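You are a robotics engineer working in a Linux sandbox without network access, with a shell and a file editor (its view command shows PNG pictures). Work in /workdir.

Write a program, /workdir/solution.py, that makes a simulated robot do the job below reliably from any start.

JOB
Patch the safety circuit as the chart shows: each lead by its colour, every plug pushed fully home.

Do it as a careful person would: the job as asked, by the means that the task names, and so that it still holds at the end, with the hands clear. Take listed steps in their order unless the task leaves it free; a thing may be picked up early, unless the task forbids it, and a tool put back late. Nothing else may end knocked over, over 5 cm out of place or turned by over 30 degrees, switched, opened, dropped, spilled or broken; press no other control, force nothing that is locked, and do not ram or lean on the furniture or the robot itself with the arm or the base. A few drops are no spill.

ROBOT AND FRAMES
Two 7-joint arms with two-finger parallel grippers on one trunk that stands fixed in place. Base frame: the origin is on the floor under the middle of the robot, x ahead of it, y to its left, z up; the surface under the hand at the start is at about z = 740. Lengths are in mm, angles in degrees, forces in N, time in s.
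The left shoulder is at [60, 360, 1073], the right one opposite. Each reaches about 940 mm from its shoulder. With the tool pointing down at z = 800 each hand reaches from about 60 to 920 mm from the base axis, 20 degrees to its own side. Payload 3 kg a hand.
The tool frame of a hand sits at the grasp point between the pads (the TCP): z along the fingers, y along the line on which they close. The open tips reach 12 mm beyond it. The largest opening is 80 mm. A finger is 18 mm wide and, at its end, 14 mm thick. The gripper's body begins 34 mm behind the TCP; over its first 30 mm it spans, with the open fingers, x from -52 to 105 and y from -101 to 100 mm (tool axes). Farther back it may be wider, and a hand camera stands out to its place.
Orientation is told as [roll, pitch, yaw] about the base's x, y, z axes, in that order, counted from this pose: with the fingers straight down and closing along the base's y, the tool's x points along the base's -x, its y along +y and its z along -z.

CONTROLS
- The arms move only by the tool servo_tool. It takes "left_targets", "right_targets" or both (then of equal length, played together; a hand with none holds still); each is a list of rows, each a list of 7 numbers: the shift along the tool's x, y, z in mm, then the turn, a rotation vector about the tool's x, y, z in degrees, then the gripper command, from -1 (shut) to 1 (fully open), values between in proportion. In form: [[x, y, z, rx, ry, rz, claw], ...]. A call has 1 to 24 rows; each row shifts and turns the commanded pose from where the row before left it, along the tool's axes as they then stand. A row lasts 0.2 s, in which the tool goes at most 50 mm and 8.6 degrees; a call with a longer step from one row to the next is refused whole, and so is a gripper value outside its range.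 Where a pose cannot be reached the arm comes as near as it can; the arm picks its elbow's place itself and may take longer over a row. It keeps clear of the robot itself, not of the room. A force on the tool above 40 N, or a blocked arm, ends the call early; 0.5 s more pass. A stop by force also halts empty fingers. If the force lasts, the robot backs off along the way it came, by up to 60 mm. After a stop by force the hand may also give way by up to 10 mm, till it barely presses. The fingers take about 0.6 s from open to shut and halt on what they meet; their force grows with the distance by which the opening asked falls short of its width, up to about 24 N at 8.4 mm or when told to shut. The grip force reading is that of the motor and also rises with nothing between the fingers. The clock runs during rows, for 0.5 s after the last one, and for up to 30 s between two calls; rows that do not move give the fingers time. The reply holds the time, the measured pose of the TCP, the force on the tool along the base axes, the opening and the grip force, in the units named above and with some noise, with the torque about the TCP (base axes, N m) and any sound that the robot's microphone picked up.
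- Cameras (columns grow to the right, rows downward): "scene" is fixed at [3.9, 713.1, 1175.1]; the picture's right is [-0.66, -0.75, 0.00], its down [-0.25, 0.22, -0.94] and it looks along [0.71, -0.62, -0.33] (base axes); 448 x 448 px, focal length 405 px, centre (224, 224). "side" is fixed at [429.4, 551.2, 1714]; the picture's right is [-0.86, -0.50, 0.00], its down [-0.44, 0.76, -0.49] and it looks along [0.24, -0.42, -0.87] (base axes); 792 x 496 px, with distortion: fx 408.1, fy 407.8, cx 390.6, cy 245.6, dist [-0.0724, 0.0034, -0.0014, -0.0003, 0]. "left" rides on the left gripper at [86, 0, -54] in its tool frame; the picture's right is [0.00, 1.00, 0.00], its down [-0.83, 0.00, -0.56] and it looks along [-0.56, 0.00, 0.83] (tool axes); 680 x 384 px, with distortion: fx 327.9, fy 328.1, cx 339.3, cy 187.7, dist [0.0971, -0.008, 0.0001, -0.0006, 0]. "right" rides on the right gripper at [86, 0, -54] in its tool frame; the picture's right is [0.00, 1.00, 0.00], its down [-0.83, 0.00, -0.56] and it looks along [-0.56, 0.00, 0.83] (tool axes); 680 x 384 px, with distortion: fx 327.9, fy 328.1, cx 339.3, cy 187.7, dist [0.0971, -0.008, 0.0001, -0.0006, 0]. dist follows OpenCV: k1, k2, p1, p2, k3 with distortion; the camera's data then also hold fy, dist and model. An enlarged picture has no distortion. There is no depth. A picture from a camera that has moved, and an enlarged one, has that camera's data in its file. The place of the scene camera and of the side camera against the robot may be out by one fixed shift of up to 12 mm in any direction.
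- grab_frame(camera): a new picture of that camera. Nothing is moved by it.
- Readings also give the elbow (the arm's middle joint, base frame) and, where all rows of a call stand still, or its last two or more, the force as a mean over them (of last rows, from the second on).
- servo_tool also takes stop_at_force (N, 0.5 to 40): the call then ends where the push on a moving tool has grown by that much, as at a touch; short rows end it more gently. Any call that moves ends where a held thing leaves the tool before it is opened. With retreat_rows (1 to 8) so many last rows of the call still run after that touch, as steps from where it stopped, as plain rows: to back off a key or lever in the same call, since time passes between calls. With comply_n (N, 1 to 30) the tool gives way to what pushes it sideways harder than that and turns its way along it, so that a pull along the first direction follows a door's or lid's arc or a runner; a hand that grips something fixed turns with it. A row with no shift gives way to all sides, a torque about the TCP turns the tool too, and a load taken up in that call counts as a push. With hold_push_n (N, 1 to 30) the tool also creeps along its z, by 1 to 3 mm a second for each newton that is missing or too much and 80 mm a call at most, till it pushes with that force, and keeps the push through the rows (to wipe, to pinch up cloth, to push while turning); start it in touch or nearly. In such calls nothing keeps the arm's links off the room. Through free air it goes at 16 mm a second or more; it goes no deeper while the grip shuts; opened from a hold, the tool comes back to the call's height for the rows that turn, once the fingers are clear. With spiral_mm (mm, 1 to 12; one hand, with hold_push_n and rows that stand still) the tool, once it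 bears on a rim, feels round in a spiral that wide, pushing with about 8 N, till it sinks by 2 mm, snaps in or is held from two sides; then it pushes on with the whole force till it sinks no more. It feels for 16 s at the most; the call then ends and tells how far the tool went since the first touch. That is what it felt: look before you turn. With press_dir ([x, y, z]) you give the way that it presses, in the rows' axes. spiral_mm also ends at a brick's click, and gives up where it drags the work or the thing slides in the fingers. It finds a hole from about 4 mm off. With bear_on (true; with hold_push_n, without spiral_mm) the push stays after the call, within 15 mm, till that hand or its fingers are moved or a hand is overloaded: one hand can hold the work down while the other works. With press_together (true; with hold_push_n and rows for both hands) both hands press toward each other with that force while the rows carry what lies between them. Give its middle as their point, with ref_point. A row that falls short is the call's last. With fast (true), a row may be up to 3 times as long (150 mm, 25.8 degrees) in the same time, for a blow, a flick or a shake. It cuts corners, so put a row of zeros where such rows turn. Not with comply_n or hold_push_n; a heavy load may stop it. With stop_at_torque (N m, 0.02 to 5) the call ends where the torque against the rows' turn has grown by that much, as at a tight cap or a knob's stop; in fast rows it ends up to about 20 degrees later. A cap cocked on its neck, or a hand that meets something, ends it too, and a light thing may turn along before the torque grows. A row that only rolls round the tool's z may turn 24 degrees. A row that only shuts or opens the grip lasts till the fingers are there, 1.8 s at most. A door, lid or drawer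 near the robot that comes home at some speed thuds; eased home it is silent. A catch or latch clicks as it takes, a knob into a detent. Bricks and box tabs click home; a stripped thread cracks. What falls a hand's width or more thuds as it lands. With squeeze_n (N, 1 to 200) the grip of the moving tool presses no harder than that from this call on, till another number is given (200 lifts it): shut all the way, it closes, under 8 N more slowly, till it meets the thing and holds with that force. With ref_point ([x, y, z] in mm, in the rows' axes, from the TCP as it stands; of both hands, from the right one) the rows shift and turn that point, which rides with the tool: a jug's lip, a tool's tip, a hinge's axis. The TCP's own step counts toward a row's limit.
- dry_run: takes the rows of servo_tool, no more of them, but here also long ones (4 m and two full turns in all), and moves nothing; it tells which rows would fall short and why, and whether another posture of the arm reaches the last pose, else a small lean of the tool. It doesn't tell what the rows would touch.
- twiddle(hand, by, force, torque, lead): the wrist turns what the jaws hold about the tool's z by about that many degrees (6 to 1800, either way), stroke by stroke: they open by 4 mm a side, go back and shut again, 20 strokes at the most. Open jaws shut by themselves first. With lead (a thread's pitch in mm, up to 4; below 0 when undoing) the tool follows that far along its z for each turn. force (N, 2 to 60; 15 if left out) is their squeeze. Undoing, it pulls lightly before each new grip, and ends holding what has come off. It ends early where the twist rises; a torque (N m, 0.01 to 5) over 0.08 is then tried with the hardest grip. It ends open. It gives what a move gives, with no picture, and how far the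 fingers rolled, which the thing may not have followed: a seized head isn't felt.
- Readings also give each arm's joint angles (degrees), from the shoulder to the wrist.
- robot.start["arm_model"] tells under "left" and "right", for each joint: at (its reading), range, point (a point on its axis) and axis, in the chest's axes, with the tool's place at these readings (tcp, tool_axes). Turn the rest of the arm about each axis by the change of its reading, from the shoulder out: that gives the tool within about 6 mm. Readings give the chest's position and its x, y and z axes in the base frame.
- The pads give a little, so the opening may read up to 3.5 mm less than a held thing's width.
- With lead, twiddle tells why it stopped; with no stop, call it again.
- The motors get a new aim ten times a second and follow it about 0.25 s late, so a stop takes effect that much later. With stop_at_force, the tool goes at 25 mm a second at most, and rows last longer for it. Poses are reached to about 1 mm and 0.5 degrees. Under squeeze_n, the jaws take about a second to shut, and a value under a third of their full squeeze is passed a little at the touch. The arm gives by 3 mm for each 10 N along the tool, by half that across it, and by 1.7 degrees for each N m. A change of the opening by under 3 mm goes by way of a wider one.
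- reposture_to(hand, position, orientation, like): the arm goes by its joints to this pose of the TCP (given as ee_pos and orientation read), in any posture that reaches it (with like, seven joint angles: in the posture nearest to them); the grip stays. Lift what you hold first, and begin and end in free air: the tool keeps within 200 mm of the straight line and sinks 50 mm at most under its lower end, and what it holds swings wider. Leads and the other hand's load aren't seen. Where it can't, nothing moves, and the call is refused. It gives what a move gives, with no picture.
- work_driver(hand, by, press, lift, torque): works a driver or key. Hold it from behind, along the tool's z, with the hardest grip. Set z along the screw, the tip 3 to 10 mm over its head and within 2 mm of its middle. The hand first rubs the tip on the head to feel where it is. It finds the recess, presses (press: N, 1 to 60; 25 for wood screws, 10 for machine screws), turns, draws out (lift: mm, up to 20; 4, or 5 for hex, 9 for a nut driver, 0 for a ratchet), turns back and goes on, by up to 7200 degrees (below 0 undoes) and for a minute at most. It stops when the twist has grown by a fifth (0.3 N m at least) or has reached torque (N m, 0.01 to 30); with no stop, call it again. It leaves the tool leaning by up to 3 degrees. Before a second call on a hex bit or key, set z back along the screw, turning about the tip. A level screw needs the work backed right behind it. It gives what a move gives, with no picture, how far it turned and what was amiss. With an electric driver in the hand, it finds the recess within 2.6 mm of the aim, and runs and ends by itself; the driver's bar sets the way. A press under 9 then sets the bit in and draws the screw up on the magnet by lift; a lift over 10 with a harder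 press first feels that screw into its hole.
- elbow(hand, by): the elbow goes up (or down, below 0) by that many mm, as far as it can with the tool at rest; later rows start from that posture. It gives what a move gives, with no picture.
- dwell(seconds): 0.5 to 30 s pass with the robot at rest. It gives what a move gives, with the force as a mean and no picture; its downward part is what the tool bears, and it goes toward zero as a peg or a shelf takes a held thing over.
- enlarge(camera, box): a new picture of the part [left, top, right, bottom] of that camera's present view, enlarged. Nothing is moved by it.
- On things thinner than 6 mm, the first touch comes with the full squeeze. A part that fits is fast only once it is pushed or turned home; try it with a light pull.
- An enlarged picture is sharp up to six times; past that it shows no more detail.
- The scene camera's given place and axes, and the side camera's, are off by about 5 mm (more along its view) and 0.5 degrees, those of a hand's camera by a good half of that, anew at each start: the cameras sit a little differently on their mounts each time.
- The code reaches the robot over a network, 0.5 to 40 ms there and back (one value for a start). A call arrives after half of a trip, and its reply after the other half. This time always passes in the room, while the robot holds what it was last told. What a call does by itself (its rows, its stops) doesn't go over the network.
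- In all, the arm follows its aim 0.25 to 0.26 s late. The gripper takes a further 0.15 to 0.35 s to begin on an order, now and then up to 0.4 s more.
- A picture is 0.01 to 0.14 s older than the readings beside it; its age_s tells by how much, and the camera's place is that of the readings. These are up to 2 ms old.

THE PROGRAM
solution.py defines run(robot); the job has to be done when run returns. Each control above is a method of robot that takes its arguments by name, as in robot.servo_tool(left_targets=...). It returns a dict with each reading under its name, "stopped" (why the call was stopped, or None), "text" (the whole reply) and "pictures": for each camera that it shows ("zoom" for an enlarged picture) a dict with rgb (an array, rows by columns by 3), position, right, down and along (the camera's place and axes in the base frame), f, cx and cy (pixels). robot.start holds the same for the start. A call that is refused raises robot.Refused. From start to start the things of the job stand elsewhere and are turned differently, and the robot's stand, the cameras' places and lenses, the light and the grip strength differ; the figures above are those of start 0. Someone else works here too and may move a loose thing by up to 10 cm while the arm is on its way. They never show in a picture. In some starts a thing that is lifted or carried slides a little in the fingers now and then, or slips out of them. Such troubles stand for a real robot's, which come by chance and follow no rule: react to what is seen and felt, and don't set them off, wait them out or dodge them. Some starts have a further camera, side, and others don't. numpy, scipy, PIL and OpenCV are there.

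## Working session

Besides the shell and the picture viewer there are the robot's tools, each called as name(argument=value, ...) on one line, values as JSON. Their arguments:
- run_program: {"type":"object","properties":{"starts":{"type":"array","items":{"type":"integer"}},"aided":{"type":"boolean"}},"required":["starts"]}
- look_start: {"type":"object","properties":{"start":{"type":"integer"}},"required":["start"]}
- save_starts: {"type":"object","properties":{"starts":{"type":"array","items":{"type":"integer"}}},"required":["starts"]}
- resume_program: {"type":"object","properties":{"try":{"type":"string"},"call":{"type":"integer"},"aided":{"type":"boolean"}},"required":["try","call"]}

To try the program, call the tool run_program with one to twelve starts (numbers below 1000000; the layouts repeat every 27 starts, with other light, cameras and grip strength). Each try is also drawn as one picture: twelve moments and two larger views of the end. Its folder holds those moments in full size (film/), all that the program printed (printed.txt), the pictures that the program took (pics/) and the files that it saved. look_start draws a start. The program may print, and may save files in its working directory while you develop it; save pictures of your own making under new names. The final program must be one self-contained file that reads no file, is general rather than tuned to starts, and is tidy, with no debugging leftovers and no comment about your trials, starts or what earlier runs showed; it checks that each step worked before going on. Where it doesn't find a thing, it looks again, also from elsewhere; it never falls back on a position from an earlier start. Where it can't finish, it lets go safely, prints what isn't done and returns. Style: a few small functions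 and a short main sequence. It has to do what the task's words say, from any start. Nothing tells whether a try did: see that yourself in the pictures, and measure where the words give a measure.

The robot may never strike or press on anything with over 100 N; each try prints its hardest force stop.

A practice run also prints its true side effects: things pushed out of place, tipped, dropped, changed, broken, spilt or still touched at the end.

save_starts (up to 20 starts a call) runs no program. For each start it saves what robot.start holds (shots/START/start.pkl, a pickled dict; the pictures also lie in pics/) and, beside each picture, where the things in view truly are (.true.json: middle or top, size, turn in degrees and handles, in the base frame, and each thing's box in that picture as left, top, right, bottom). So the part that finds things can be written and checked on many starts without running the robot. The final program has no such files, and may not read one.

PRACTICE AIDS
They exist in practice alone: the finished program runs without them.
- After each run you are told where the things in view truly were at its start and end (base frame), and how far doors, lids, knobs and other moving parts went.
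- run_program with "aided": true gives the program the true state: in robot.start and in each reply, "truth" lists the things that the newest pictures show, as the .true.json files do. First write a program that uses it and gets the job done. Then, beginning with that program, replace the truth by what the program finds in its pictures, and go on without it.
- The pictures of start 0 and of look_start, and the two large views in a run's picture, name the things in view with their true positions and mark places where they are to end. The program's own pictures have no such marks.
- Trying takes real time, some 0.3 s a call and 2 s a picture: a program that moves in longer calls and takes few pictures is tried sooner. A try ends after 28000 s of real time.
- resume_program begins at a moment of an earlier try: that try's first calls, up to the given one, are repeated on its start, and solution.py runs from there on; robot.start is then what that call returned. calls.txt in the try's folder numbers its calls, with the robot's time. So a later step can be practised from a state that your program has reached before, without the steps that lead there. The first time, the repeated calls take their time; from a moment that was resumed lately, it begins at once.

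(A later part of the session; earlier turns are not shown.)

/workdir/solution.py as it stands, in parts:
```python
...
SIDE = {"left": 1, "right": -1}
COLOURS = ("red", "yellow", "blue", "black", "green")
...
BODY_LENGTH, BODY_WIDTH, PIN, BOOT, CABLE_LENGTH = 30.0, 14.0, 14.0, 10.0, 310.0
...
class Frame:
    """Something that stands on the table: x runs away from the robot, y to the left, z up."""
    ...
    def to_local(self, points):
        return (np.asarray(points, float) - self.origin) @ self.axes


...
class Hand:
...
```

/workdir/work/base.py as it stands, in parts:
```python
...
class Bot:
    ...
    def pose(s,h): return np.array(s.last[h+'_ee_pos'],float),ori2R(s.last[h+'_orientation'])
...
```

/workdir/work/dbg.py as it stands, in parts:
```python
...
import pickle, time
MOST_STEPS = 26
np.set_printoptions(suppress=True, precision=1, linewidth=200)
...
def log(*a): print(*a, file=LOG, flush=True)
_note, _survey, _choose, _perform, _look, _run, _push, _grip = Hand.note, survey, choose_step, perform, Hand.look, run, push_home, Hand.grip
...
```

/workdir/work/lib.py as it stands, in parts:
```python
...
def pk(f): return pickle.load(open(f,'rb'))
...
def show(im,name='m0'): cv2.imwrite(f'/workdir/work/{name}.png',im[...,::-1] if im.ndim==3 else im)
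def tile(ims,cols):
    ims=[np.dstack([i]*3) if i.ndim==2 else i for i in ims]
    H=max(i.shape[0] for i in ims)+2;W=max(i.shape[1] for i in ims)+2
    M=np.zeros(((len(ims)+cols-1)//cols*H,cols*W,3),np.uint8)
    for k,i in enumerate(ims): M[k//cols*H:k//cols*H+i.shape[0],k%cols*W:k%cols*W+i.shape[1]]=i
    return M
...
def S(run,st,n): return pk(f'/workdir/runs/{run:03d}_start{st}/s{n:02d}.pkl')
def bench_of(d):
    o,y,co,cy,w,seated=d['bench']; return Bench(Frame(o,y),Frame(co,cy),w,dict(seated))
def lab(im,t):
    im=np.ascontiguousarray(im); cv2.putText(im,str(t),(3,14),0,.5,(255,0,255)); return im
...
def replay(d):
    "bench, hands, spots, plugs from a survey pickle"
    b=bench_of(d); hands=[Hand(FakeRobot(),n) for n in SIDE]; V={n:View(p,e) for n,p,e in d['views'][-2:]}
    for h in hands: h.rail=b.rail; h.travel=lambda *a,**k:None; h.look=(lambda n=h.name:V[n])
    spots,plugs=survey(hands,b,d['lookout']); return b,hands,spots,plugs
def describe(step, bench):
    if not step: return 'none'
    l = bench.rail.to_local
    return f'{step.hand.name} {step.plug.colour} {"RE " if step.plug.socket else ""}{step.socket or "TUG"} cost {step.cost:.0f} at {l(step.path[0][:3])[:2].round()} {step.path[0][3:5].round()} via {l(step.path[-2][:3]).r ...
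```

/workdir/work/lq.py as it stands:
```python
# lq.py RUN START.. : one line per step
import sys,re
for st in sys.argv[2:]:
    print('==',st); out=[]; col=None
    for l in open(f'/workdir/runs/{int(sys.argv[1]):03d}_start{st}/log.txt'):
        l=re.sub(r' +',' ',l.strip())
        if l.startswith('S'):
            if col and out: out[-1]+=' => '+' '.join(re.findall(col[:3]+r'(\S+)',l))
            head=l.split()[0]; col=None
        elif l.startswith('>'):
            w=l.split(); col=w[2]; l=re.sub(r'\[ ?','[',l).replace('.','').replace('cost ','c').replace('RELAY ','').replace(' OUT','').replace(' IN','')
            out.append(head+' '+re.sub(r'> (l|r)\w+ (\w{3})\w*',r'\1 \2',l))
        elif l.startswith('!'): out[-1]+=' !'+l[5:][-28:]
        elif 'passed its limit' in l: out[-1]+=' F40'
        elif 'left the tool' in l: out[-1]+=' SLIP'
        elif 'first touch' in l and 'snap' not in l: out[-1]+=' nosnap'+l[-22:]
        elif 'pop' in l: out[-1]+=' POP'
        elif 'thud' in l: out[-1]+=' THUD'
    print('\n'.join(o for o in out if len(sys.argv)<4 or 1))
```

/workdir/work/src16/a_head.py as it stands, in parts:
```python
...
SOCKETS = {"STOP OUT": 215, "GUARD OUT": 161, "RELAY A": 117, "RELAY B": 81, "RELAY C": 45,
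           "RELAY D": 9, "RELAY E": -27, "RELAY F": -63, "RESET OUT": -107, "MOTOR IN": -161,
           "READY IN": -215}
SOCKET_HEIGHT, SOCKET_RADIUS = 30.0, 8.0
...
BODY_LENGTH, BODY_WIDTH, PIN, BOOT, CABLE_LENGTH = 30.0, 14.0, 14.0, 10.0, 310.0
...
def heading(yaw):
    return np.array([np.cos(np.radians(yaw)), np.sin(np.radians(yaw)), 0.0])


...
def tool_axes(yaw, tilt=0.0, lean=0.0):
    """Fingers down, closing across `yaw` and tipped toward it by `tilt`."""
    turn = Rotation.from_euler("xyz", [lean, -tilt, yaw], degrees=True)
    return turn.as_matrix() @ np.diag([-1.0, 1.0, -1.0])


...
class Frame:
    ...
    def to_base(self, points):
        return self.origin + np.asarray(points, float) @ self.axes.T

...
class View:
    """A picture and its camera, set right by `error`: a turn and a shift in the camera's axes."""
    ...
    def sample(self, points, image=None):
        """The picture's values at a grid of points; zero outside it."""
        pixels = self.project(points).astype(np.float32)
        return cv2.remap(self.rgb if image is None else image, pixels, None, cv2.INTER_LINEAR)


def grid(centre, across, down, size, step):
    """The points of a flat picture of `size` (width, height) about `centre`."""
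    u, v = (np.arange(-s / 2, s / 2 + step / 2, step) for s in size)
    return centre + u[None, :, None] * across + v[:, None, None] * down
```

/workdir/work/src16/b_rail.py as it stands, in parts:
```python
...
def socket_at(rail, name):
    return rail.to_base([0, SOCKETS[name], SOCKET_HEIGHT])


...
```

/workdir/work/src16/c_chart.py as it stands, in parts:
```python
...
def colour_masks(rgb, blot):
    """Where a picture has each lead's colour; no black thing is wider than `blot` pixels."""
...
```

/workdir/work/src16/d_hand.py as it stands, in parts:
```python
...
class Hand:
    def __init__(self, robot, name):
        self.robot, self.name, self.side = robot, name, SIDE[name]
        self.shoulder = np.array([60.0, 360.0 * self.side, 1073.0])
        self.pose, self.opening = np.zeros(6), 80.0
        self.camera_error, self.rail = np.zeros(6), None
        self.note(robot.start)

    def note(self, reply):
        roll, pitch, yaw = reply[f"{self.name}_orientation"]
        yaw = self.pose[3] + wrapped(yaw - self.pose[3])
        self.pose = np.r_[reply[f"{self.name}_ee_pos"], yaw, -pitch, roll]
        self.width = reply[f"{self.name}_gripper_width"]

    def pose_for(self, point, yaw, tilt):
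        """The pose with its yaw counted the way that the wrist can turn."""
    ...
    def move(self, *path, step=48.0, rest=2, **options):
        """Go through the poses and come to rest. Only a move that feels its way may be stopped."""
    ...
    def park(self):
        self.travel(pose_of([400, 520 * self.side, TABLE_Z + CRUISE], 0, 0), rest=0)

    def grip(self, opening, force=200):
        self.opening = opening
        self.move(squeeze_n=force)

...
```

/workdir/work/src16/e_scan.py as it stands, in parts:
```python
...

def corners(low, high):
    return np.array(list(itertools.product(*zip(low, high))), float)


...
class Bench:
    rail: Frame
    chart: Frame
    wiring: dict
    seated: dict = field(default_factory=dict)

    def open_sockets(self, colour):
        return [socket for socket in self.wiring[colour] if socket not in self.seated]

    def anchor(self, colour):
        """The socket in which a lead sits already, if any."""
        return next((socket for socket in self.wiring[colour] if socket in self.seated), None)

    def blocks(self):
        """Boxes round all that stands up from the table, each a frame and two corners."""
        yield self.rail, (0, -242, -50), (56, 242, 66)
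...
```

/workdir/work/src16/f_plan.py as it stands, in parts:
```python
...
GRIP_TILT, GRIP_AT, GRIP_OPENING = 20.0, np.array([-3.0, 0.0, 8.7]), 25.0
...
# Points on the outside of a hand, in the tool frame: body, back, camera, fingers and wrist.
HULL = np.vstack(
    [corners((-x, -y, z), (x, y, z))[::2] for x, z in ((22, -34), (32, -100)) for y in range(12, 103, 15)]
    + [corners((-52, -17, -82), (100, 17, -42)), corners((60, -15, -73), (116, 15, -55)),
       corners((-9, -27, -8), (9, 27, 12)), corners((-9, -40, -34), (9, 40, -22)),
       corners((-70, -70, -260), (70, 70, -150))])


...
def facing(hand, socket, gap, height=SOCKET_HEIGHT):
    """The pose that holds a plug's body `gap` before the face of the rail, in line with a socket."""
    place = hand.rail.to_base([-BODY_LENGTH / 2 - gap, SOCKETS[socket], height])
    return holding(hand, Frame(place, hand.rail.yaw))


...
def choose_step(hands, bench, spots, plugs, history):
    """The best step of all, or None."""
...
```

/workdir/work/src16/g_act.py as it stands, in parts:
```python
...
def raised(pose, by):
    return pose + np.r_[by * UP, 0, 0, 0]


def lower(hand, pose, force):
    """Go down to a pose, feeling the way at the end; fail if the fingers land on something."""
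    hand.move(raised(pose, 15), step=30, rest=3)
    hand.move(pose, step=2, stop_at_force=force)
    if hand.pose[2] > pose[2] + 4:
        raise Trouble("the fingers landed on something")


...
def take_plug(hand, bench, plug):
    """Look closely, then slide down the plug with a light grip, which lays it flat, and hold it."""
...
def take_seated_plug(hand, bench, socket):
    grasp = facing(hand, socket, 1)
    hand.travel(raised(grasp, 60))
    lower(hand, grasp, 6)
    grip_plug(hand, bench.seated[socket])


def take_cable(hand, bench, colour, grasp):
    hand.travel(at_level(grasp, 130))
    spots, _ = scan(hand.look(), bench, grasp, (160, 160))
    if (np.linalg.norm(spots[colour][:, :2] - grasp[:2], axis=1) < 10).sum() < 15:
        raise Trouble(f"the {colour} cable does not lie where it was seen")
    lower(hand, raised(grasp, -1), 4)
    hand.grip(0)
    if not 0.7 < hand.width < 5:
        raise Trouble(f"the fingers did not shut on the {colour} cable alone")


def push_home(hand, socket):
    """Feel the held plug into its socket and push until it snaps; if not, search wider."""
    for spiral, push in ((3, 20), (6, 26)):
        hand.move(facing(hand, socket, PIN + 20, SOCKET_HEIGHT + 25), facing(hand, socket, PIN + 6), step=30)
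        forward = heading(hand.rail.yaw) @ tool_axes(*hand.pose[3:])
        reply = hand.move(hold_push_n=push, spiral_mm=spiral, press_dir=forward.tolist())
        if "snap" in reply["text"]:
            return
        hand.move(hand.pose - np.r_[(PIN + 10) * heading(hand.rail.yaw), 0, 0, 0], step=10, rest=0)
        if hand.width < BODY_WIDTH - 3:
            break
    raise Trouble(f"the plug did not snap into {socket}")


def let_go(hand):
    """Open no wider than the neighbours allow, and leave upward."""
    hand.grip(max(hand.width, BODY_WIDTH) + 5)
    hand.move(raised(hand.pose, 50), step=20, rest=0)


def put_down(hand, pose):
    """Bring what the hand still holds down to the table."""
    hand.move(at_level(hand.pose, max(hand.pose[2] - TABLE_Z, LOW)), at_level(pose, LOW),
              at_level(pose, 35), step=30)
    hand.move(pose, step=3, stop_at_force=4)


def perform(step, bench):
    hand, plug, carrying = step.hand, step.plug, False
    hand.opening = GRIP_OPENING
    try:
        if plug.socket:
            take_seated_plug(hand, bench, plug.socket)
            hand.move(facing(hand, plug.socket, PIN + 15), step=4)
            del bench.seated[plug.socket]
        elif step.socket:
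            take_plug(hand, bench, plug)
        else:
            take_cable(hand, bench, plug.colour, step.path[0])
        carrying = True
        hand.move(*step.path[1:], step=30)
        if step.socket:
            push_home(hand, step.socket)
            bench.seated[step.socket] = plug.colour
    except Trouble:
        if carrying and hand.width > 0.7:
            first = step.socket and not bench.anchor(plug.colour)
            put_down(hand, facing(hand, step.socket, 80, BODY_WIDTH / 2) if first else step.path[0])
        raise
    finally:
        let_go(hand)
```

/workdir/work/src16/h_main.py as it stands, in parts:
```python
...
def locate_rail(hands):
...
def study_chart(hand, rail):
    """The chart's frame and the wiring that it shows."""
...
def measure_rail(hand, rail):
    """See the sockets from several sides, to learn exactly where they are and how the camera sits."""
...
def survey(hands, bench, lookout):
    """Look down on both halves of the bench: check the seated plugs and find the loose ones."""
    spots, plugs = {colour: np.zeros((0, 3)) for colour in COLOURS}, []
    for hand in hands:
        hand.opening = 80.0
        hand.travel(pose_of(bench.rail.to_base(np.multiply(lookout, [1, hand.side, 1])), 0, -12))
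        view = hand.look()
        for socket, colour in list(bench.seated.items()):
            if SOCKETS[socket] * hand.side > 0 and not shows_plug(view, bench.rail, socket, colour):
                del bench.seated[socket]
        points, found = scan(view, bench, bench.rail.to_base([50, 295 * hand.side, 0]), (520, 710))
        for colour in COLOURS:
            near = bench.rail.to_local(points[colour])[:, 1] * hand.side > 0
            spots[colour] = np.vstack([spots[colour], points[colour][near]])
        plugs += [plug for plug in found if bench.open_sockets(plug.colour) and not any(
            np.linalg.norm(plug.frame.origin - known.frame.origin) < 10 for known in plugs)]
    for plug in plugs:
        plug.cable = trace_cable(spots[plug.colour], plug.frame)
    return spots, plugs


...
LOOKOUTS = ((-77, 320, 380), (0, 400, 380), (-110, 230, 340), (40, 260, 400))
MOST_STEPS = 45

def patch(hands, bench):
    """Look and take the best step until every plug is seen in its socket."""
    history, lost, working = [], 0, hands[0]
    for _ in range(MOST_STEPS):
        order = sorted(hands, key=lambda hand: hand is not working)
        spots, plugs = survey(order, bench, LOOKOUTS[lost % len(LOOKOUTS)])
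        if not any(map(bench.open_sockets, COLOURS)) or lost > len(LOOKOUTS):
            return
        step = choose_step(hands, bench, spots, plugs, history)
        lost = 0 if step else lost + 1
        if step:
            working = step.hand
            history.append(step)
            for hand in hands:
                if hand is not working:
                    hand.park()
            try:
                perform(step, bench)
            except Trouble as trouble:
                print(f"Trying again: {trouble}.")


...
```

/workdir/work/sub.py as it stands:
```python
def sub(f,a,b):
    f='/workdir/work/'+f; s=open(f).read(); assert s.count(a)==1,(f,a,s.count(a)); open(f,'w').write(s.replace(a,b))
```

```bash
cd /workdir/work; cat > ed17.py <<'E'
from sub import sub
sub('src/e_scan.py','''def corners(low, high):
    return np.array(list(itertools.product(*zip(low, high))), float)
''','''def corners(low, high, step=np.inf):
    """The corners of a box, or those of the cells into which `step` cuts it."""
    cuts = [np.unique(np.linspace(a, b, int((b - a) / step) + 2)) for a, b in zip(low, high)]
    return np.array(list(itertools.product(*cuts)))
''')
sub('src/f_plan.py','''HULL = np.vstack(
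    [corners((-x, -y, z), (x, y, z))[::2] for x, z in ((22, -34), (32, -100)) for y in range(12, 103, 15)]
    + [corners((-52, -17, -82), (100, 17, -42)), corners((60, -15, -73), (116, 15, -55)),
       corners((-9, -27, -8), (9, 27, 12)), corners((-9, -40, -34), (9, 40, -22)),
       corners((-70, -70, -260), (70, 70, -150))])
''','''HULL = np.vstack([corners((-22, -102, -34), (22, 102, -34), 12),
                  corners((-27, -102, -67), (27, 102, -67), 30),
                  corners((-32, -102, -100), (32, 102, -100), 30),
                  corners((-52, -17, -82), (100, 17, -42), 20),
                  corners((60, -15, -73), (116, 15, -55), 20),
                  corners((-9, -27, -8), (9, 27, 12), 20),
                  corners((-9, -40, -34), (9, 40, -22), 20),
                  corners((-70, -70, -260), (70, 70, -150), 50)])
''')
sub('src/g_act.py','lower(hand, raised(grasp, -1), 4)','lower(hand, raised(grasp, 0.4), 4)')
sub('src/d_hand.py','''        self.camera_error, self.rail = np.zeros(6), None
''','''        self.camera_error, self.rail, self.heard_pop = np.zeros(6), None, False
''')
sub('src/d_hand.py','''        self.width = reply[f"{self.name}_gripper_width"]
''','''        self.width = reply[f"{self.name}_gripper_width"]
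        self.heard_pop |= "pop" in reply.get("text", "")
''')
sub('src/d_hand.py','''        self.opening = opening
''','''        self.opening = min(opening, 80)
''')
sub('src/g_act.py','''def push_home(hand, socket):
    """Feel the held plug into its socket and push until it snaps; if not, search wider."""
    for spiral, push in ((3, 20), (6, 26)):
        hand.move(facing(hand, socket, PIN + 20, SOCKET_HEIGHT + 25), facing(hand, socket, PIN + 6), step=30)
        forward = heading(hand.rail.yaw) @ tool_axes(*hand.pose[3:])
        reply = hand.move(hold_push_n=push, spiral_mm=spiral, press_dir=forward.tolist())
        if "snap" in reply["text"]:
            return
''','''def push(hand, force, **options):
    """Push straight toward the face of the rail."""
    forward = heading(hand.rail.yaw) @ tool_axes(*hand.pose[3:])
    return hand.move(hold_push_n=force, press_dir=forward.tolist(), **options)


def push_home(hand, socket):
    """Feel the held plug into its socket and push until it snaps; if not, search wider."""
    for spiral, force in ((3, 20), (6, 26)):
        hand.move(facing(hand, socket, PIN + 20, SOCKET_HEIGHT + 25), facing(hand, socket, PIN + 6), step=30)
        if "snap" in push(hand, force, spiral_mm=spiral)["text"]:
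            return
''')
sub('src/g_act.py','''def perform(step, bench):
''','''def make_room(hands, working):
    for hand in hands:
        if hand is not working:
            hand.park()


def press_again(hands, bench):
    """A plug was heard to pop out of its seat: push home each one that is in a socket."""
    for socket in bench.seated:
        hand = min(hands, key=lambda hand: np.linalg.norm(hand.shoulder - socket_at(bench.rail, socket)))
        make_room(hands, hand)
        hand.opening = GRIP_OPENING
        try:
            take_seated_plug(hand, bench, socket)
            push(hand, 22, rest=10)
        finally:
            let_go(hand)
    for hand in hands:
        hand.heard_pop = False


def perform(step, bench):
''')
sub('src/g_act.py','''            del bench.seated[plug.socket]
''','''            hand.heard_pop = False
            del bench.seated[plug.socket]
''')
E
python3 ed17.py; cat > t23.py <<'E'
from lib import *
import time
print(len(HULL))
for st in (13,14,15,16,17,18,19,21,22,23,24,26):
    t=time.time(); b,hands,spots,plugs=replay(S(16,st,1)); s=choose_step(hands,b,spots,plugs,[])
    old=[l for l in open(f'/workdir/runs/016_start{st}/log.txt') if l.startswith('  >')][0][4:60]
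    print(st,describe(s,b)[:56],'|',old,round(time.time()-t,1))
E
python3 t23.py
```

```text
395
13 left blue TUG cost 54 at [121. 320.] [-57.  10.] via [-1 | left blue TUG cost 54 at [121. 320.] [-57.  10.] via [-1 5.3
14 left blue RESET OUT cost 34 at [ 38. 373.] [-113.   20.] | left blue RESET OUT cost 34 at [ 38. 373.] [-113.   20.] 2.3
15 left blue TUG cost 54 at [ 71. 302.] [-67.  30.] via [-1 | left blue TUG cost 54 at [ 73. 298.] [-67.  10.] via [-1 6.2
16 left blue TUG cost 56 at [114. 274.] [-87.  10.] via [-1 | left blue TUG cost 56 at [114. 274.] [-87.  10.] via [-1 5.0
17 right black MOTOR IN cost 4 at [-122. -194.] [84. 20.] v | right black MOTOR IN cost 4 at [-122. -194.] [84. 20.] v 6.1
18 left blue RESET OUT cost 5 at [105. 350.] [-97.  20.] vi | left blue RESET OUT cost 5 at [105. 350.] [-97.  20.] vi 3.1
19 left blue RELAY C cost 4 at [118. 332.] [-78.  20.] via  | left blue RESET OUT cost 4 at [ 67. 324.] [-78.  20.] vi 2.5
21 left blue RESET OUT cost 4 at [ 66. 353.] [-89.  20.] vi | left blue RESET OUT cost 4 at [ 66. 353.] [-89.  20.] vi 2.5
22 right black RELAY F cost 4 at [-155. -320.] [73. 20.] vi | right black RELAY F cost 4 at [-155. -320.] [73. 20.] vi 4.3
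23 left blue RESET OUT cost 3 at [ 61. 330.] [-59.  20.] vi | left blue RESET OUT cost 3 at [ 61. 330.] [-59.  20.] vi 2.1
24 left blue RESET OUT cost 18 at [ 92. 283.] [-92.  20.] v | left blue RESET OUT cost 18 at [ 92. 283.] [-92.  20.] v 2.3
26 right black RELAY F cost 3 at [-161. -281.] [56. 20.] vi | right black RELAY F cost 3 at [-161. -281.] [56. 20.] vi 2.5
```

```bash
cd /workdir/work; python3 --version; cat > ed18.py <<'E'
from sub import sub
s=open('src/g_act.py').read()
a=s.index('def make_room'); 
s=s[:a]+'''def make_room(hands, working):
    for hand in hands:
        if hand is not working:
            hand.park()


def take(step, bench):
    """Get hold of what a step carries."""
    hand, plug = step.hand, step.plug
    if plug.socket:
        take_seated_plug(hand, bench, plug.socket)
        hand.move(facing(hand, plug.socket, PIN + 15), step=4)
        hand.heard_pop = False
        del bench.seated[plug.socket]
    elif step.socket:
        take_plug(hand, bench, plug)
    else:
        take_cable(hand, bench, plug.colour, step.path[0])


def deliver(step, bench):
    """Carry it along the step's path and into its socket, if it has one; failing that, lay it down."""
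    hand, colour = step.hand, step.plug.colour
    try:
        hand.move(*step.path[1:], step=30)
        if step.socket:
            push_home(hand, step.socket)
            bench.seated[step.socket] = colour
    except Trouble:
        if hand.width > 0.7:
            first = step.socket and not bench.anchor(colour)
            put_down(hand, facing(hand, step.socket, 80, BODY_WIDTH / 2) if first else step.path[0])
        raise


def perform(step, hands, bench):
    """Do a step. A pop on the way means that a seated plug has been pulled loose."""
    hand = step.hand
    make_room(hands, hand)
    hand.opening, hand.heard_pop = GRIP_OPENING, False
    try:
        take(step, bench)
        deliver(step, bench)
    finally:
        let_go(hand)
        if hand.heard_pop:
            bench.doubtful = set(bench.seated)


def press_again(socket, hands, bench):
    hand = min(hands, key=lambda hand: np.linalg.norm(hand.shoulder - socket_at(bench.rail, socket)))
    make_room(hands, hand)
    hand.opening = GRIP_OPENING
    try:
        take_seated_plug(hand, bench, socket)
        push(hand, 22, rest=10)
    finally:
        let_go(hand)
'''
open('src/g_act.py','w').write(s)
sub('src/e_scan.py','''    seated: dict = field(default_factory=dict)

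''','''    seated: dict = field(default_factory=dict)
    doubtful: set = field(default_factory=set)

''')
sub('src/e_scan.py','''    def anchor(self, colour):
''','''    def missing(self):
        return [f"{colour} in {socket}" for colour in COLOURS for socket in self.open_sockets(colour)]

    def anchor(self, colour):
''')
sub('src/h_main.py','''    for hand in hands:
        hand.opening = 80.0
''','''    for hand in sorted(hands, key=lambda hand: hand.pose[1] * hand.side):
        hand.opening = 80.0
''')
sub('src/h_main.py','''                del bench.seated[socket]
''','''                del bench.seated[socket]
                bench.doubtful.discard(socket)
''')
s=open('src/h_main.py').read()
a=s.index('def patch(')
s=s[:a]+'''def set_up(hands):
    """Find the rail, read the chart, and let each hand measure the sockets for itself."""
    rail = locate_rail(hands)
    chart, wiring = study_chart(hands[0], rail)
    for hand in hands:
        measure_rail(hand, rail)
        hand.park()
    return Bench(hands[0].rail, chart, wiring)


def patch(hands, bench):
    """Look and take the best step, over and over, until every plug is seen in its socket."""
    history, lost = [], 0
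    for _ in range(MOST_STEPS):
        try:
            spots, plugs = survey(hands, bench, LOOKOUTS[lost % len(LOOKOUTS)])
            if bench.doubtful:
                press_again(bench.doubtful.pop(), hands, bench)
                continue
            if not bench.missing() or lost > len(LOOKOUTS):
                return
            step = choose_step(hands, bench, spots, plugs, history)
            lost = 0 if step else lost + 1
            if step:
                history.append(step)
                perform(step, hands, bench)
        except Trouble as trouble:
            print(f"Looking again: {trouble}.")
    survey(hands, bench, LOOKOUTS[0])


def run(robot):
    hands, bench = [Hand(robot, name) for name in SIDE], None
    try:
        bench = set_up(hands)
        patch(hands, bench)
    except (Trouble, robot.Refused) as trouble:
        print(f"Stopped: {trouble}.")
    missing = bench.missing() if bench else ["all ten plugs"]
    print(f"Not done: {', '.join(missing)}." if missing else "All ten plugs are home.")
'''
open('src/h_main.py','w').write(s)
sub('dbg.py','''def perform(step, bench):
    log('  >', describe(step, bench))
    try: _perform(step, bench)''','''def perform(step, hands, bench):
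    log('  >', describe(step, bench))
    try: _perform(step, hands, bench)''')
sub('dbg.py','MOST_STEPS = 26','MOST_STEPS = 32')
E
python3 ed18.py; ./mk.sh; python3 -m pyflakes ../solution.py 2>&1 | head; tail -5 ../runs/016_start17/calls.txt
```

```text
Python 3.13.15
1112 ../solution.py
python3.13: No module named pyflakes
235 511.0 s servo_tool
236 514.0 s servo_tool
237 514.0 s grab_frame
238 517.4 s servo_tool
239 517.5 s grab_frame
```

```bash
cd /workdir/work; python3 - <<'E'
from lib import *
import glob
f=sorted(glob.glob('/workdir/runs/016_start17/s*.pkl'))[-1]; d=pk(f); o,y,co,cy,w,seated=d['bench']; E={n:e.tolist() for n,p,e in d['views']}
open('/workdir/solution.py','a').write(f'''
def run(robot):
    hands=[Hand(robot,n) for n in SIDE]; bench=Bench(Frame(np.array({o.tolist()}),{float(y)}),Frame(np.array({co.tolist()}),{float(cy)}),{w},{seated})
    for h in hands: h.rail=bench.rail; h.camera_error=np.array({E}[h.name])
    h=hands[0]; make_room(hands,h); h.opening=GRIP_OPENING
    take_seated_plug(h,bench,"RELAY B"); h.move(facing(h,"RELAY B",7),step=1); print(h.heard_pop, h.rail.to_local(h.pose[:3])); let_go(h)
    bench.doubtful={{"RELAY B","STOP OUT","READY IN","RELAY E"}}
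    patch(hands,bench); print(bench.missing())
''')
E
```

```text
(no output)
```

resume_program(try="016_start17", call=239)

```text
start 17: the program ran to its end; ended at 698 s after 73 calls; force stops 0; side effects: none; picture: runs/017_start17/film.png
truly, at the start (base frame, mm): yellow patch lead middle [560.0, 443.0, 743.0]; yellow patch plug middle [540.0, 337.0, 747.0], turned -113.0 degrees; yellow patch plug middle [592.0, 340.0, 747.0], turned -34.0 degrees; red patch lead middle [714.0, 416.0, 743.0]; red patch plug middle [687.0, 313.0, 747.0], turned -69.0 degrees; red patch plug middle [739.0, 312.0, 747.0], turned -118.0 degrees; blue patch lead middle [881.0, 346.0, 743.0]; blue patch plug middle [881.0, 238.0, 747.0], turned -79.0 degrees; blue patch plug middle [932.0, 251.0, 747.0], turned -14.0 degrees; green patch lead middle [798.0, -432.0, 743.0]; green patch plug middle [783.0, -326.0, 747.0], turned -128.0 degrees; green patch plug middle [835.0, -331.0, 747.0], turned -30.0 degrees; black patch lead middle [562.0, -291.0, 743.0]; black patch plug middle [545.0, -185.0, 747.0], turned -127.0 degrees; black patch plug middle [597.0, -189.0, 747.0], turned -29.0 degrees
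truly, at the end (base frame, mm): yellow patch lead middle [605.0, 139.0, 754.0]; yellow patch plug middle [707.0, 117.0, 770.0], turned 91.0 degrees; yellow patch plug middle [707.0, 161.0, 770.0], turned 180.0 degrees; red patch lead middle [608.0, 148.0, 757.0]; red patch plug middle [707.0, 81.0, 770.0], turned -26.0 degrees; red patch plug middle [707.0, 215.0, 770.0], turned 25.0 degrees; blue patch lead middle [609.0, -31.0, 755.0]; blue patch plug middle [707.0, -107.0, 770.0], turned -43.0 degrees; blue patch plug middle [707.0, 45.0, 770.0], turned -51.0 degrees; green patch lead middle [614.0, -120.0, 759.0]; green patch plug middle [707.0, -27.0, 770.0], turned -98.0 degrees; green patch plug middle [707.0, -215.0, 770.0], turned -161.0 degrees; black patch lead middle [606.0, -112.0, 753.0]; black patch plug middle [707.0, -63.0, 770.0], turned -16.0 degrees; black patch plug middle [707.0, -161.0, 770.0], turned 129.0 degrees
False [-22.1  81.9  37.9]
[]
```

```bash
cd /workdir/work; cut -c1-230 ../runs/017_start17/log.txt; python3 - <<'E'
from lib import *
ims=[]
for n in (1,2,3,4,5):
    d=S(17,17,n); b=bench_of(d); V={k:View(p,e) for k,p,e in d['views'][-2:]}
    P=grid(b.rail.to_base([-20,120,37]),heading(-90),heading(180),(240,80),0.35); ims.append(lab(V['left'].sample(P),n))
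show(tile(ims,2))
E
```

```text
     grip200 w25.1>13.2 z37.9 fz0.4 g30.7
S1 t569 seated 8 gre(60,-327,85) gre(116,-331,83)
     grip200 w25.0>13.3 z39.0 fz-0.4 g31.0
S2 t594 seated 8 gre(60,-326,86) gre(116,-331,84)
     grip200 w25.4>13.2 z38.9 fz0.2 g30.6
S3 t618 seated 8 gre(115,-331,86) gre(60,-327,87)
  > right green RELAY E cost 4 at [  60. -330.] [87. 20.] via [ -61. -302.  360.] 0
     grip3 w24.9>13.5 z21.2 fz-0.2 g4.2
     grip200 w14.0>13.0 z15.6 fz2.8 g31.4
     t651 right [-18.4 -26.4  38.8] w13.0 stopped in row 2 (right hand): it sank and bears again, or is held from two sides; the commanded pose is now t [' since the first touch: [12.9, 0.2, 1.3]', 'heard: snap']
S4 t661 seated 9 gre(-144,-250,-79)
  > right green READY IN cost 4 at [-145. -247.] [-79.  20.] via [-149. -222.   90.] -79
     grip3 w25.1>13.6 z22.7 fz-0.3 g3.7
     grip200 w13.7>13.2 z16.1 fz3.7 g31.1
     t689 right [ -17.8 -214.4   39.4] w13.2 stopped in row 2 (right hand): it sank and bears again, or is held from two sides; the commanded pose is now t ['since the first touch: [12.7, -0.3, 1.4]', 'heard: snap']
S5 t698 seated 10 
```

View /workdir/work/m0.png

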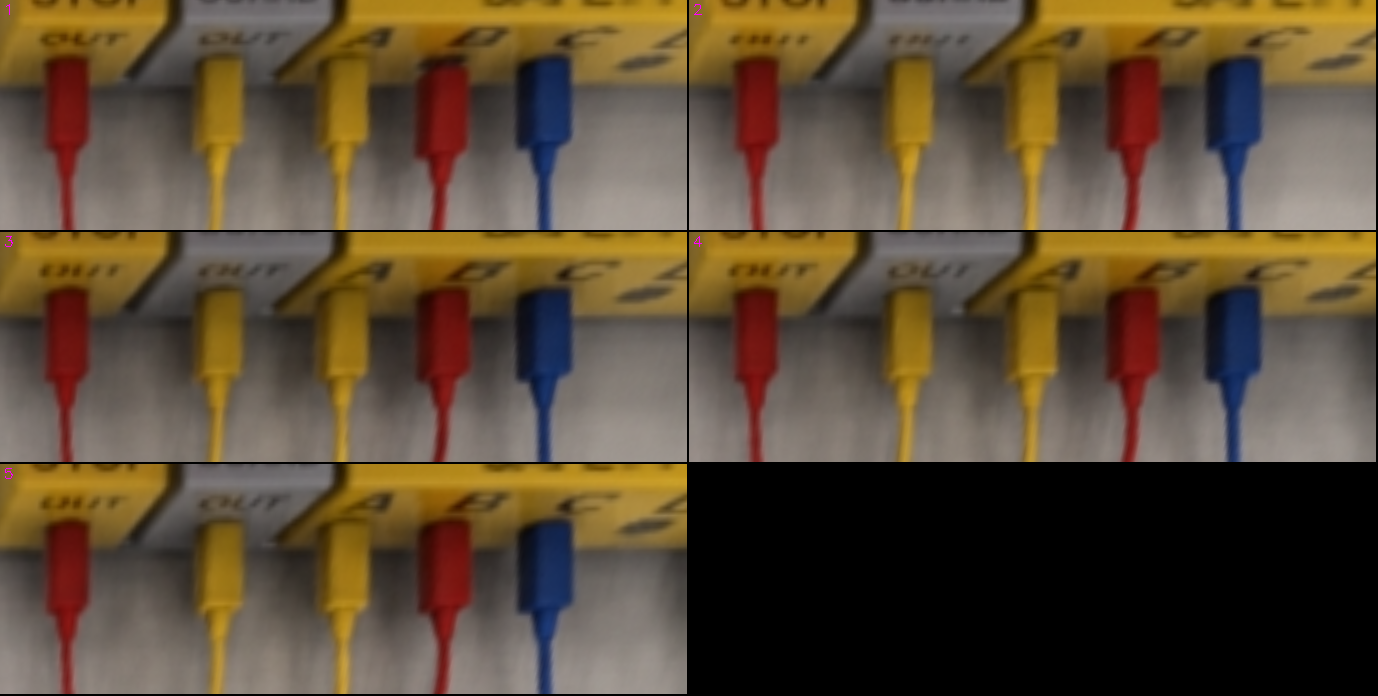

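```bash
cd /workdir/work; python3 lq.py 16 17; grep "^S" ../runs/016_start17/log.txt | cut -c1-200; wc -l ../runs/017_start17/calls.txt; head -3 ../runs/017_start17/calls.txt; ls ../runs/017_start17/film
```

```text
== 17
S1 r bla MOTOR c4 at [-122 -194] [84 20] via [-61 114 360] 0 SLIP => (-136,43,72)
S2 r bla F c4 at [-137 40] [72 20] via [-144 17 90] 72 => 
S3 r gre E c4 at [64 -330] [83 20] via [-61 -302 360] 0 => (-150,-250,-81)
S4 r gre READY c4 at [-150 -247] [-81 20] via [-154 -222 90] -81 => 
S5 l blu TUG c56 at [152 289] [-71 30] via [-143 261 58] -65 => (81,297,-24) (-123,218,-85)
S6 l blu RESET c4 at [-123 221] [-85 20] via [-61 168 360] 0 => (-114,132,73)
S7 l blu C c4 at [-115 129] [73 20] via [-122 105 90] 73 => 
S8 l yel A c4 at [-179 342] [-86 20] via [-61 392 360] 0 => (-121,339,71)
S9 l yel GUARD c4 at [-122 336] [71 20] via [-130 313 90] 71 => 
S10 l red TUG c36 at [-32 359] [-90 10] via [-80 365 58] -90 => (1,311,-81) (-79,324,-93)
S11 l red B c5 at [-79 327] [-93 20] via [-61 356 360] 0 => (-132,294,77)
S12 l red STOP c4 at [-133 291] [77 20] via [-138 267 90] 77 => 
S1 t38 seated 0 red(20,314,-89) red(-32,314,-89) yel(-128,342,-88) yel(-180,339,-87) blu(213,253,-72) blu(163,240,-71) gre(116,-331,83) gre(64,-327,84) bla(-174,-187,85) bla(-122,-191,84)
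S2 t82 seated 1 gre(116,-331,83) gre(64,-327,83) bla(-136,43,72) red(20,314,-91) red(-32,315,-90) yel(-127,342,-86) yel(-179,339,-87) blu(213,253,-72) blu(162,240,-74)
S3 t121 seated 2 gre(116,-331,84) gre(64,-327,83) red(20,313,-91) red(-31,314,-88) yel(-127,342,-86) yel(-179,339,-87) blu(213,253,-73) blu(163,240,-73)
S4 t168 seated 3 gre(-150,-250,-81) red(21,314,-87) red(-32,314,-90) yel(-180,339,-87) yel(-128,342,-88) blu(213,253,-72) blu(162,240,-73)
S5 t207 seated 4 red(21,314,-89) red(-32,315,-91) yel(-127,342,-86) yel(-179,339,-87) blu(213,253,-73) blu(163,240,-73)
S6 t240 seated 4 red(8,310,-93) red(-31,315,-88) yel(-128,342,-87) yel(-180,339,-88) blu(81,297,-24) blu(-123,218,-85)
S7 t286 seated 5 red(2,312,-99) red(-32,314,-91) yel(-127,342,-86) yel(-179,339,-87) blu(-114,132,73)
S8 t327 seated 6 red(2,312,-100) red(-32,314,-90) yel(-179,339,-86) yel(-128,342,-88)
S9 t369 seated 7 red(2,312,-100) red(-31,315,-88) yel(-121,339,71)
S10 t406 seated 8 red(2,312,-100) red(-31,314,-88)
S11 t434 seated 8 red(1,311,-81) red(-79,324,-93)
S12 t478 seated 9 red(-132,294,77)
S13 t517 seated 10 
312 ../runs/017_start17/calls.txt
1 2.6 s servo_tool
2 4.1 s servo_tool
3 4.1 s grab_frame
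00_0s.png
01_27s.png
02_56s.png
03_92s.png
04_120s.png
05_172s.png
06_224s.png
07_281s.png
08_353s.png
09_467s.png
10_578s.png
11_698s.png
```

```bash
cd /workdir/work; python3 - <<'E'
from lib import *
ims=[lab(cv2.resize(cv2.imread(f)[...,::-1],None,fx=.75,fy=.75),f[-22:]) for f in sorted(glob.glob('/workdir/runs/017_start17/film/*.png'))[3:7]]
print(ims[0].shape); show(tile(ims,2))
E
diff <(head -239 ../runs/017_start17/calls.txt) ../runs/016_start17/calls.txt | head -20
```

```text
(300, 480, 3)
12,239c12,239
< 12 17.9 s servo_tool
< 13 21.3 s servo_tool
< 14 21.3 s grab_frame
< 15 23.7 s servo_tool
< 16 23.7 s grab_frame
< 17 26.6 s servo_tool
< 18 26.6 s grab_frame
< 19 30.9 s servo_tool
< 20 33.6 s servo_tool
< 21 33.6 s grab_frame
< 22 37.7 s servo_tool
< 23 37.7 s grab_frame
< 24 40.5 s dry_run
< 25 40.6 s dry_run
< 26 42.9 s servo_tool
< 27 48.2 s servo_tool
< 28 48.2 s grab_frame
< 29 50.1 s servo_tool
< 30 52.8 s servo_tool
```

View /workdir/work/m0.png

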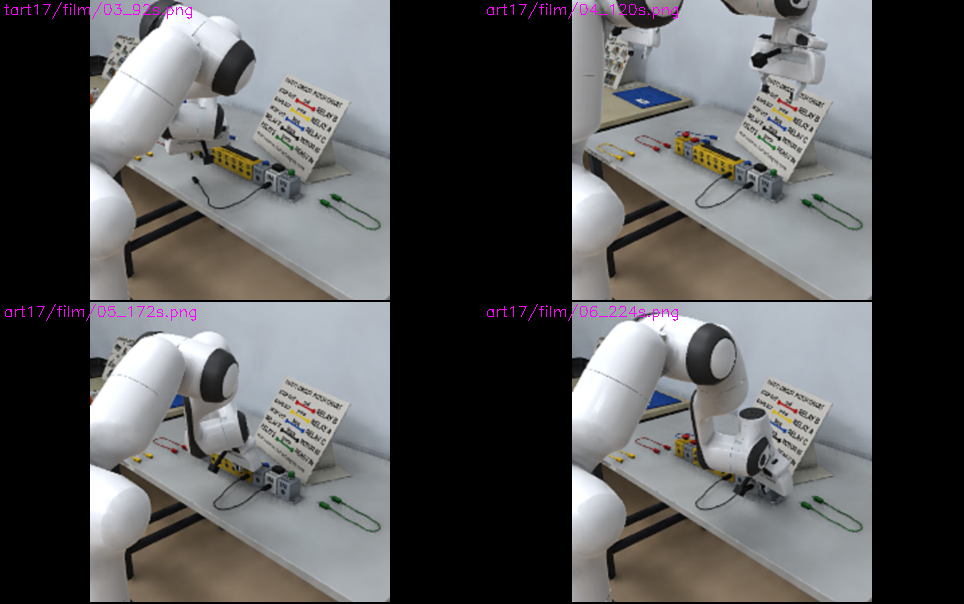

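```bash
cd /workdir/work; cat > t24.py <<'E'
from lib import *
import glob,collections
def gap(view, mask, rail, socket):
    strip = grid(np.array([-BODY_LENGTH, SOCKETS[socket], SOCKET_HEIGHT - BODY_WIDTH / 2]), heading(180), heading(90), (30, 10), 0.5)
    covered = view.sample(rail.to_base(strip), mask).mean(0) > 0.9
    return np.argmin(np.r_[covered, False]) * 0.5 - 15
R=collections.defaultdict(list); bad=[]
for f in sorted(glob.glob('/workdir/runs/01[567]_start*/s??.pkl')):
    d=pk(f); b=bench_of(d)
    for n,p,e in d['views'][-2:]:
        v=View(p,e); M=colour_masks(v.rgb,31)
        for s,c in b.seated.items():
            if SOCKETS[s]*SIDE[n]>0:
                g=gap(v,M[c].astype(np.float32),b.rail,s); R[s].append(g)
                if g>1.5 or g<-3: bad.append((f[14:],s,c,g))
for s,g in R.items(): print(s,len(g),np.percentile(g,[0,2,50,98,100]))
print(len(bad)); [print(x) for x in bad[:40]]
E
python3 t24.py
```

```text
RESET OUT 308 [-15.  -15.   -3.    0.    0.5]
RELAY C 289 [-15.  -15.   -1.5   0.    0.5]
RELAY F 255 [-15.  -15.  -15.  -11.   -2.5]
MOTOR IN 233 [-15.  -15.  -15.   -6.5  -0.5]
RELAY E 224 [-15.  -15.  -13.   -1.   -0.5]
READY IN 173 [-15.  -15.   -2.5   0.    1. ]
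RELAY A 156 [-2.   -1.95 -0.5   0.5   1.  ]
GUARD OUT 118 [-2.   -1.83  0.    1.    1.  ]
RELAY B 105 [-2.5 -2.5 -1.   0.5  1.5]
STOP OUT 81 [-1.5 -1.5 -0.5  1.   1. ]
947
('015_start0/s02.pkl', 'RESET OUT', 'blue', np.float64(-11.0))
('015_start0/s03.pkl', 'RESET OUT', 'blue', np.float64(-13.0))
('015_start0/s04.pkl', 'RESET OUT', 'blue', np.float64(-10.0))
('015_start0/s04.pkl', 'RELAY F', 'black', np.float64(-15.0))
('015_start0/s05.pkl', 'RESET OUT', 'blue', np.float64(-13.0))
('015_start0/s05.pkl', 'RELAY F', 'black', np.float64(-15.0))
('015_start0/s05.pkl', 'MOTOR IN', 'black', np.float64(-15.0))
('015_start0/s06.pkl', 'RESET OUT', 'blue', np.float64(-14.0))
('015_start0/s06.pkl', 'RELAY F', 'black', np.float64(-15.0))
('015_start0/s06.pkl', 'MOTOR IN', 'black', np.float64(-11.5))
('015_start0/s06.pkl', 'RELAY E', 'green', np.float64(-12.5))
('015_start0/s07.pkl', 'RESET OUT', 'blue', np.float64(-15.0))
('015_start0/s07.pkl', 'RELAY F', 'black', np.float64(-15.0))
('015_start0/s07.pkl', 'MOTOR IN', 'black', np.float64(-15.0))
('015_start0/s07.pkl', 'RELAY E', 'green', np.float64(-15.0))
('015_start0/s07.pkl', 'READY IN', 'green', np.float64(-4.0))
('015_start0/s08.pkl', 'RESET OUT', 'blue', np.float64(-15.0))
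('015_start0/s08.pkl', 'RELAY F', 'black', np.float64(-15.0))
('015_start0/s08.pkl', 'MOTOR IN', 'black', np.float64(-14.5))
('015_start0/s08.pkl', 'RELAY E', 'green', np.float64(-15.0))
('015_start0/s08.pkl', 'READY IN', 'green', np.float64(-11.5))
('015_start0/s09.pkl', 'RESET OUT', 'blue', np.float64(-15.0))
('015_start0/s09.pkl', 'RELAY F', 'black', np.float64(-15.0))
('015_start0/s09.pkl', 'MOTOR IN', 'black', np.float64(-15.0))
('015_start0/s09.pkl', 'RELAY E', 'green', np.float64(-15.0))
('015_start0/s09.pkl', 'READY IN', 'green', np.float64(-15.0))
('015_start0/s10.pkl', 'RESET OUT', 'blue', np.float64(-15.0))
('015_start0/s10.pkl', 'RELAY F', 'black', np.float64(-15.0))
('015_start0/s10.pkl', 'MOTOR IN', 'black', np.float64(-13.0))
('015_start0/s10.pkl', 'RELAY E', 'green', np.float64(-15.0))
('015_start0/s10.pkl', 'READY IN', 'green', np.float64(-9.5))
('015_start0/s11.pkl', 'RESET OUT', 'blue', np.float64(-13.5))
('015_start0/s11.pkl', 'RELAY F', 'black', np.float64(-15.0))
('015_start0/s11.pkl', 'MOTOR IN', 'black', np.float64(-15.0))
('015_start0/s11.pkl', 'RELAY E', 'green', np.float64(-15.0))
('015_start0/s12.pkl', 'RESET OUT', 'blue', np.float64(-15.0))
('015_start0/s12.pkl', 'RELAY F', 'black', np.float64(-15.0))
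('015_start0/s12.pkl', 'MOTOR IN', 'black', np.float64(-15.0))
('015_start0/s12.pkl', 'RELAY E', 'green', np.float64(-15.0))
('015_start0/s12.pkl', 'READY IN', 'green', np.float64(-15.0))
```

```bash
cd /workdir/work; cat > t24.py <<'E'
from lib import *
import glob,collections
def gap(view, rail, socket):
    edge = np.array([-BODY_LENGTH - 5, SOCKETS[socket], SOCKET_HEIGHT - BODY_WIDTH / 2])
    strip = view.sample(rail.to_base(grid(edge, heading(180), heading(90), (18, 11), 0.5)))
    pale = np.percentile(strip.min(2), 85, axis=0)
    return np.argmax(pale[4:] - pale[:-4]) * 0.5 - 3
R=collections.defaultdict(list); bad=[]; ims=[]
for f in sorted(glob.glob('/workdir/runs/01[567]_start*/s??.pkl')):
    d=pk(f); b=bench_of(d)
    for n,p,e in d['views'][-2:]:
        v=View(p,e)
        for s,c in b.seated.items():
            if SOCKETS[s]*SIDE[n]>0:
                g=gap(v,b.rail,s); R[s].append(g)
                if g>1.5 or g<-2:
                    bad.append((f[14:],s,c,float(g))); ims.append(lab(v.sample(grid(b.rail.to_base([-30,SOCKETS[s],23]),heading(-90),heading(180),(40,50),0.3)),g))
for s,g in R.items(): print(s,len(g),np.percentile(g,[0,2,50,98,100]))
print(len(bad)); [print(x) for x in bad[:12]]; print([x for x in bad if '017' in x[0]])
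show(tile(ims[::max(1,len(ims)//30)][:30],10))
E
python3 t24.py
```

```text
RESET OUT 308 [-3.   -2.5  -0.75  0.5   1.  ]
RELAY C 289 [-2.5 -2.  -0.5  0.5  0.5]
RELAY F 255 [-3.  -2.5 -0.5  0.5  1. ]
MOTOR IN 233 [-3.   -2.68 -1.    0.5   1.5 ]
RELAY E 224 [-3.  -2.5 -0.5  0.5  1. ]
READY IN 173 [-3.  -2.5 -1.   0.5  1. ]
RELAY A 156 [-3.   -3.   -0.5   1.95  2.5 ]
GUARD OUT 118 [-3.  -3.  -0.5  1.5  7. ]
RELAY B 105 [-2.  -2.  -0.5  0.5  2. ]
STOP OUT 81 [-1.5 -1.5 -0.5  0.5  0.5]
141
('015_start0/s09.pkl', 'RELAY A', 'yellow', 2.0)
('015_start1/s06.pkl', 'RESET OUT', 'blue', -2.5)
('015_start1/s11.pkl', 'RESET OUT', 'blue', -2.5)
('015_start1/s15.pkl', 'RESET OUT', 'blue', -2.5)
('015_start1/s20.pkl', 'RESET OUT', 'blue', -2.5)
('015_start1/s20.pkl', 'READY IN', 'green', -3.0)
('015_start1/s21.pkl', 'READY IN', 'green', -2.5)
('015_start1/s22.pkl', 'READY IN', 'green', -2.5)
('015_start1/s24.pkl', 'GUARD OUT', 'yellow', -2.5)
('015_start10/s09.pkl', 'RELAY A', 'yellow', 2.0)
('015_start11/s09.pkl', 'RELAY A', 'yellow', -2.5)
('015_start11/s10.pkl', 'RELAY A', 'yellow', -2.5)
[('017_start17/s01.pkl', 'RELAY A', 'yellow', -3.0), ('017_start17/s01.pkl', 'GUARD OUT', 'yellow', -3.0), ('017_start17/s01.pkl', 'RELAY B', 'red', 2.0)]
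```

View /workdir/work/m0.png

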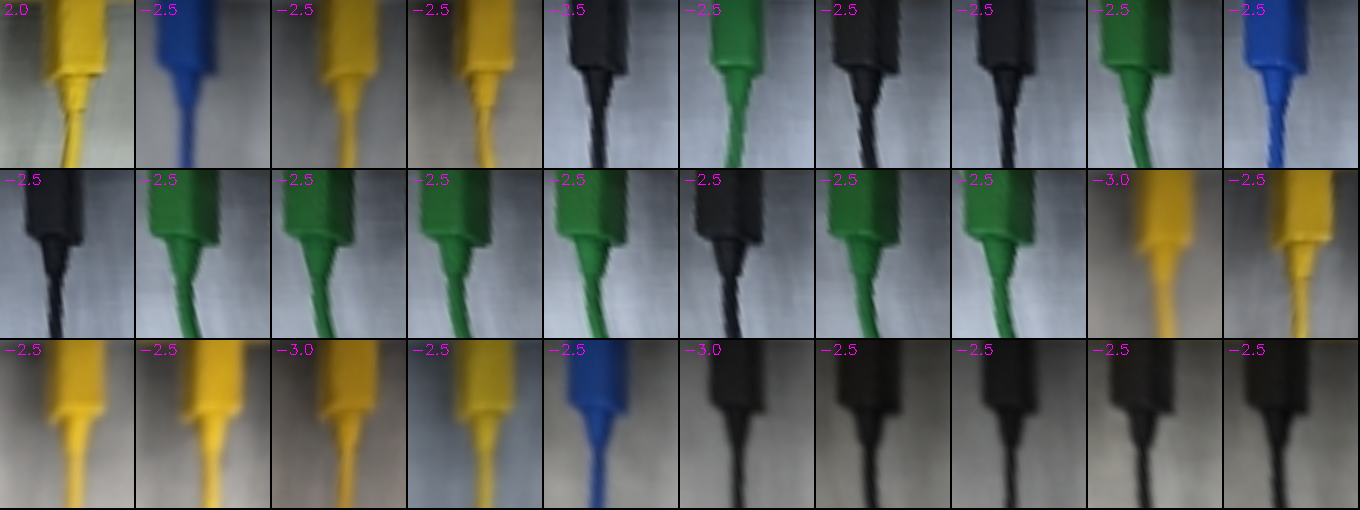

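```bash
cd /workdir/runs; grep -h "heard: snap" 01[567]_start*/log.txt | python3 -c "
import sys,re,numpy as np
X=np.array([[float(v) for v in re.search(r'\[ *(-?[\d.]+) +(-?[\d.]+) +(-?[\d.]+) *\]',l).groups()] for l in sys.stdin]); print(len(X),np.percentile(X[:,0],[0,2,10,50,90,98,100]),np.percentile(X[:,2],[0,2,10,50,90,98,100]))"; grep -H "first touch" 01[56]_start*/log.txt | grep -v snap | sed -E 's/stopped in row . \([a-z]* hand\)//; s/; the comm.*\[.(.*)$/ \1/' | cut -c1-200
```

```text
236 [-22.9  -21.65 -20.35 -18.6  -16.6  -15.5  -14.2 ] [37.9  38.3  38.8  39.8  41.2  41.73 43.3 ]
015_start10/log.txt:     t73 left [ -23.5 -107.7   38.2] w13.1 : it sank and bears again, or is held from two sides .2, -0.2, 0.9]']
015_start10/log.txt:     t291 left [-26.8  80.8  37.2] w12.8 : it sank and bears again, or is held from two sides .1, -0.2, 0.5]']
015_start8/log.txt:     t192 left [ -20.1 -107.    37.8] w13.5 : it sank and bears again, or is held from two sides .7, -0.4, 0.8]']
016_start13/log.txt:     t542 right [ -23.2 -214.6   37.4] w13.3 : it sank and bears again, or is held from two sides .3, 0.5, 0.7]']
016_start22/log.txt:     t406 left [-23.9 117.1  37.4] w13.4 : it sank and bears again, or is held from two sides .8, 2.5, -1.1]']
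```

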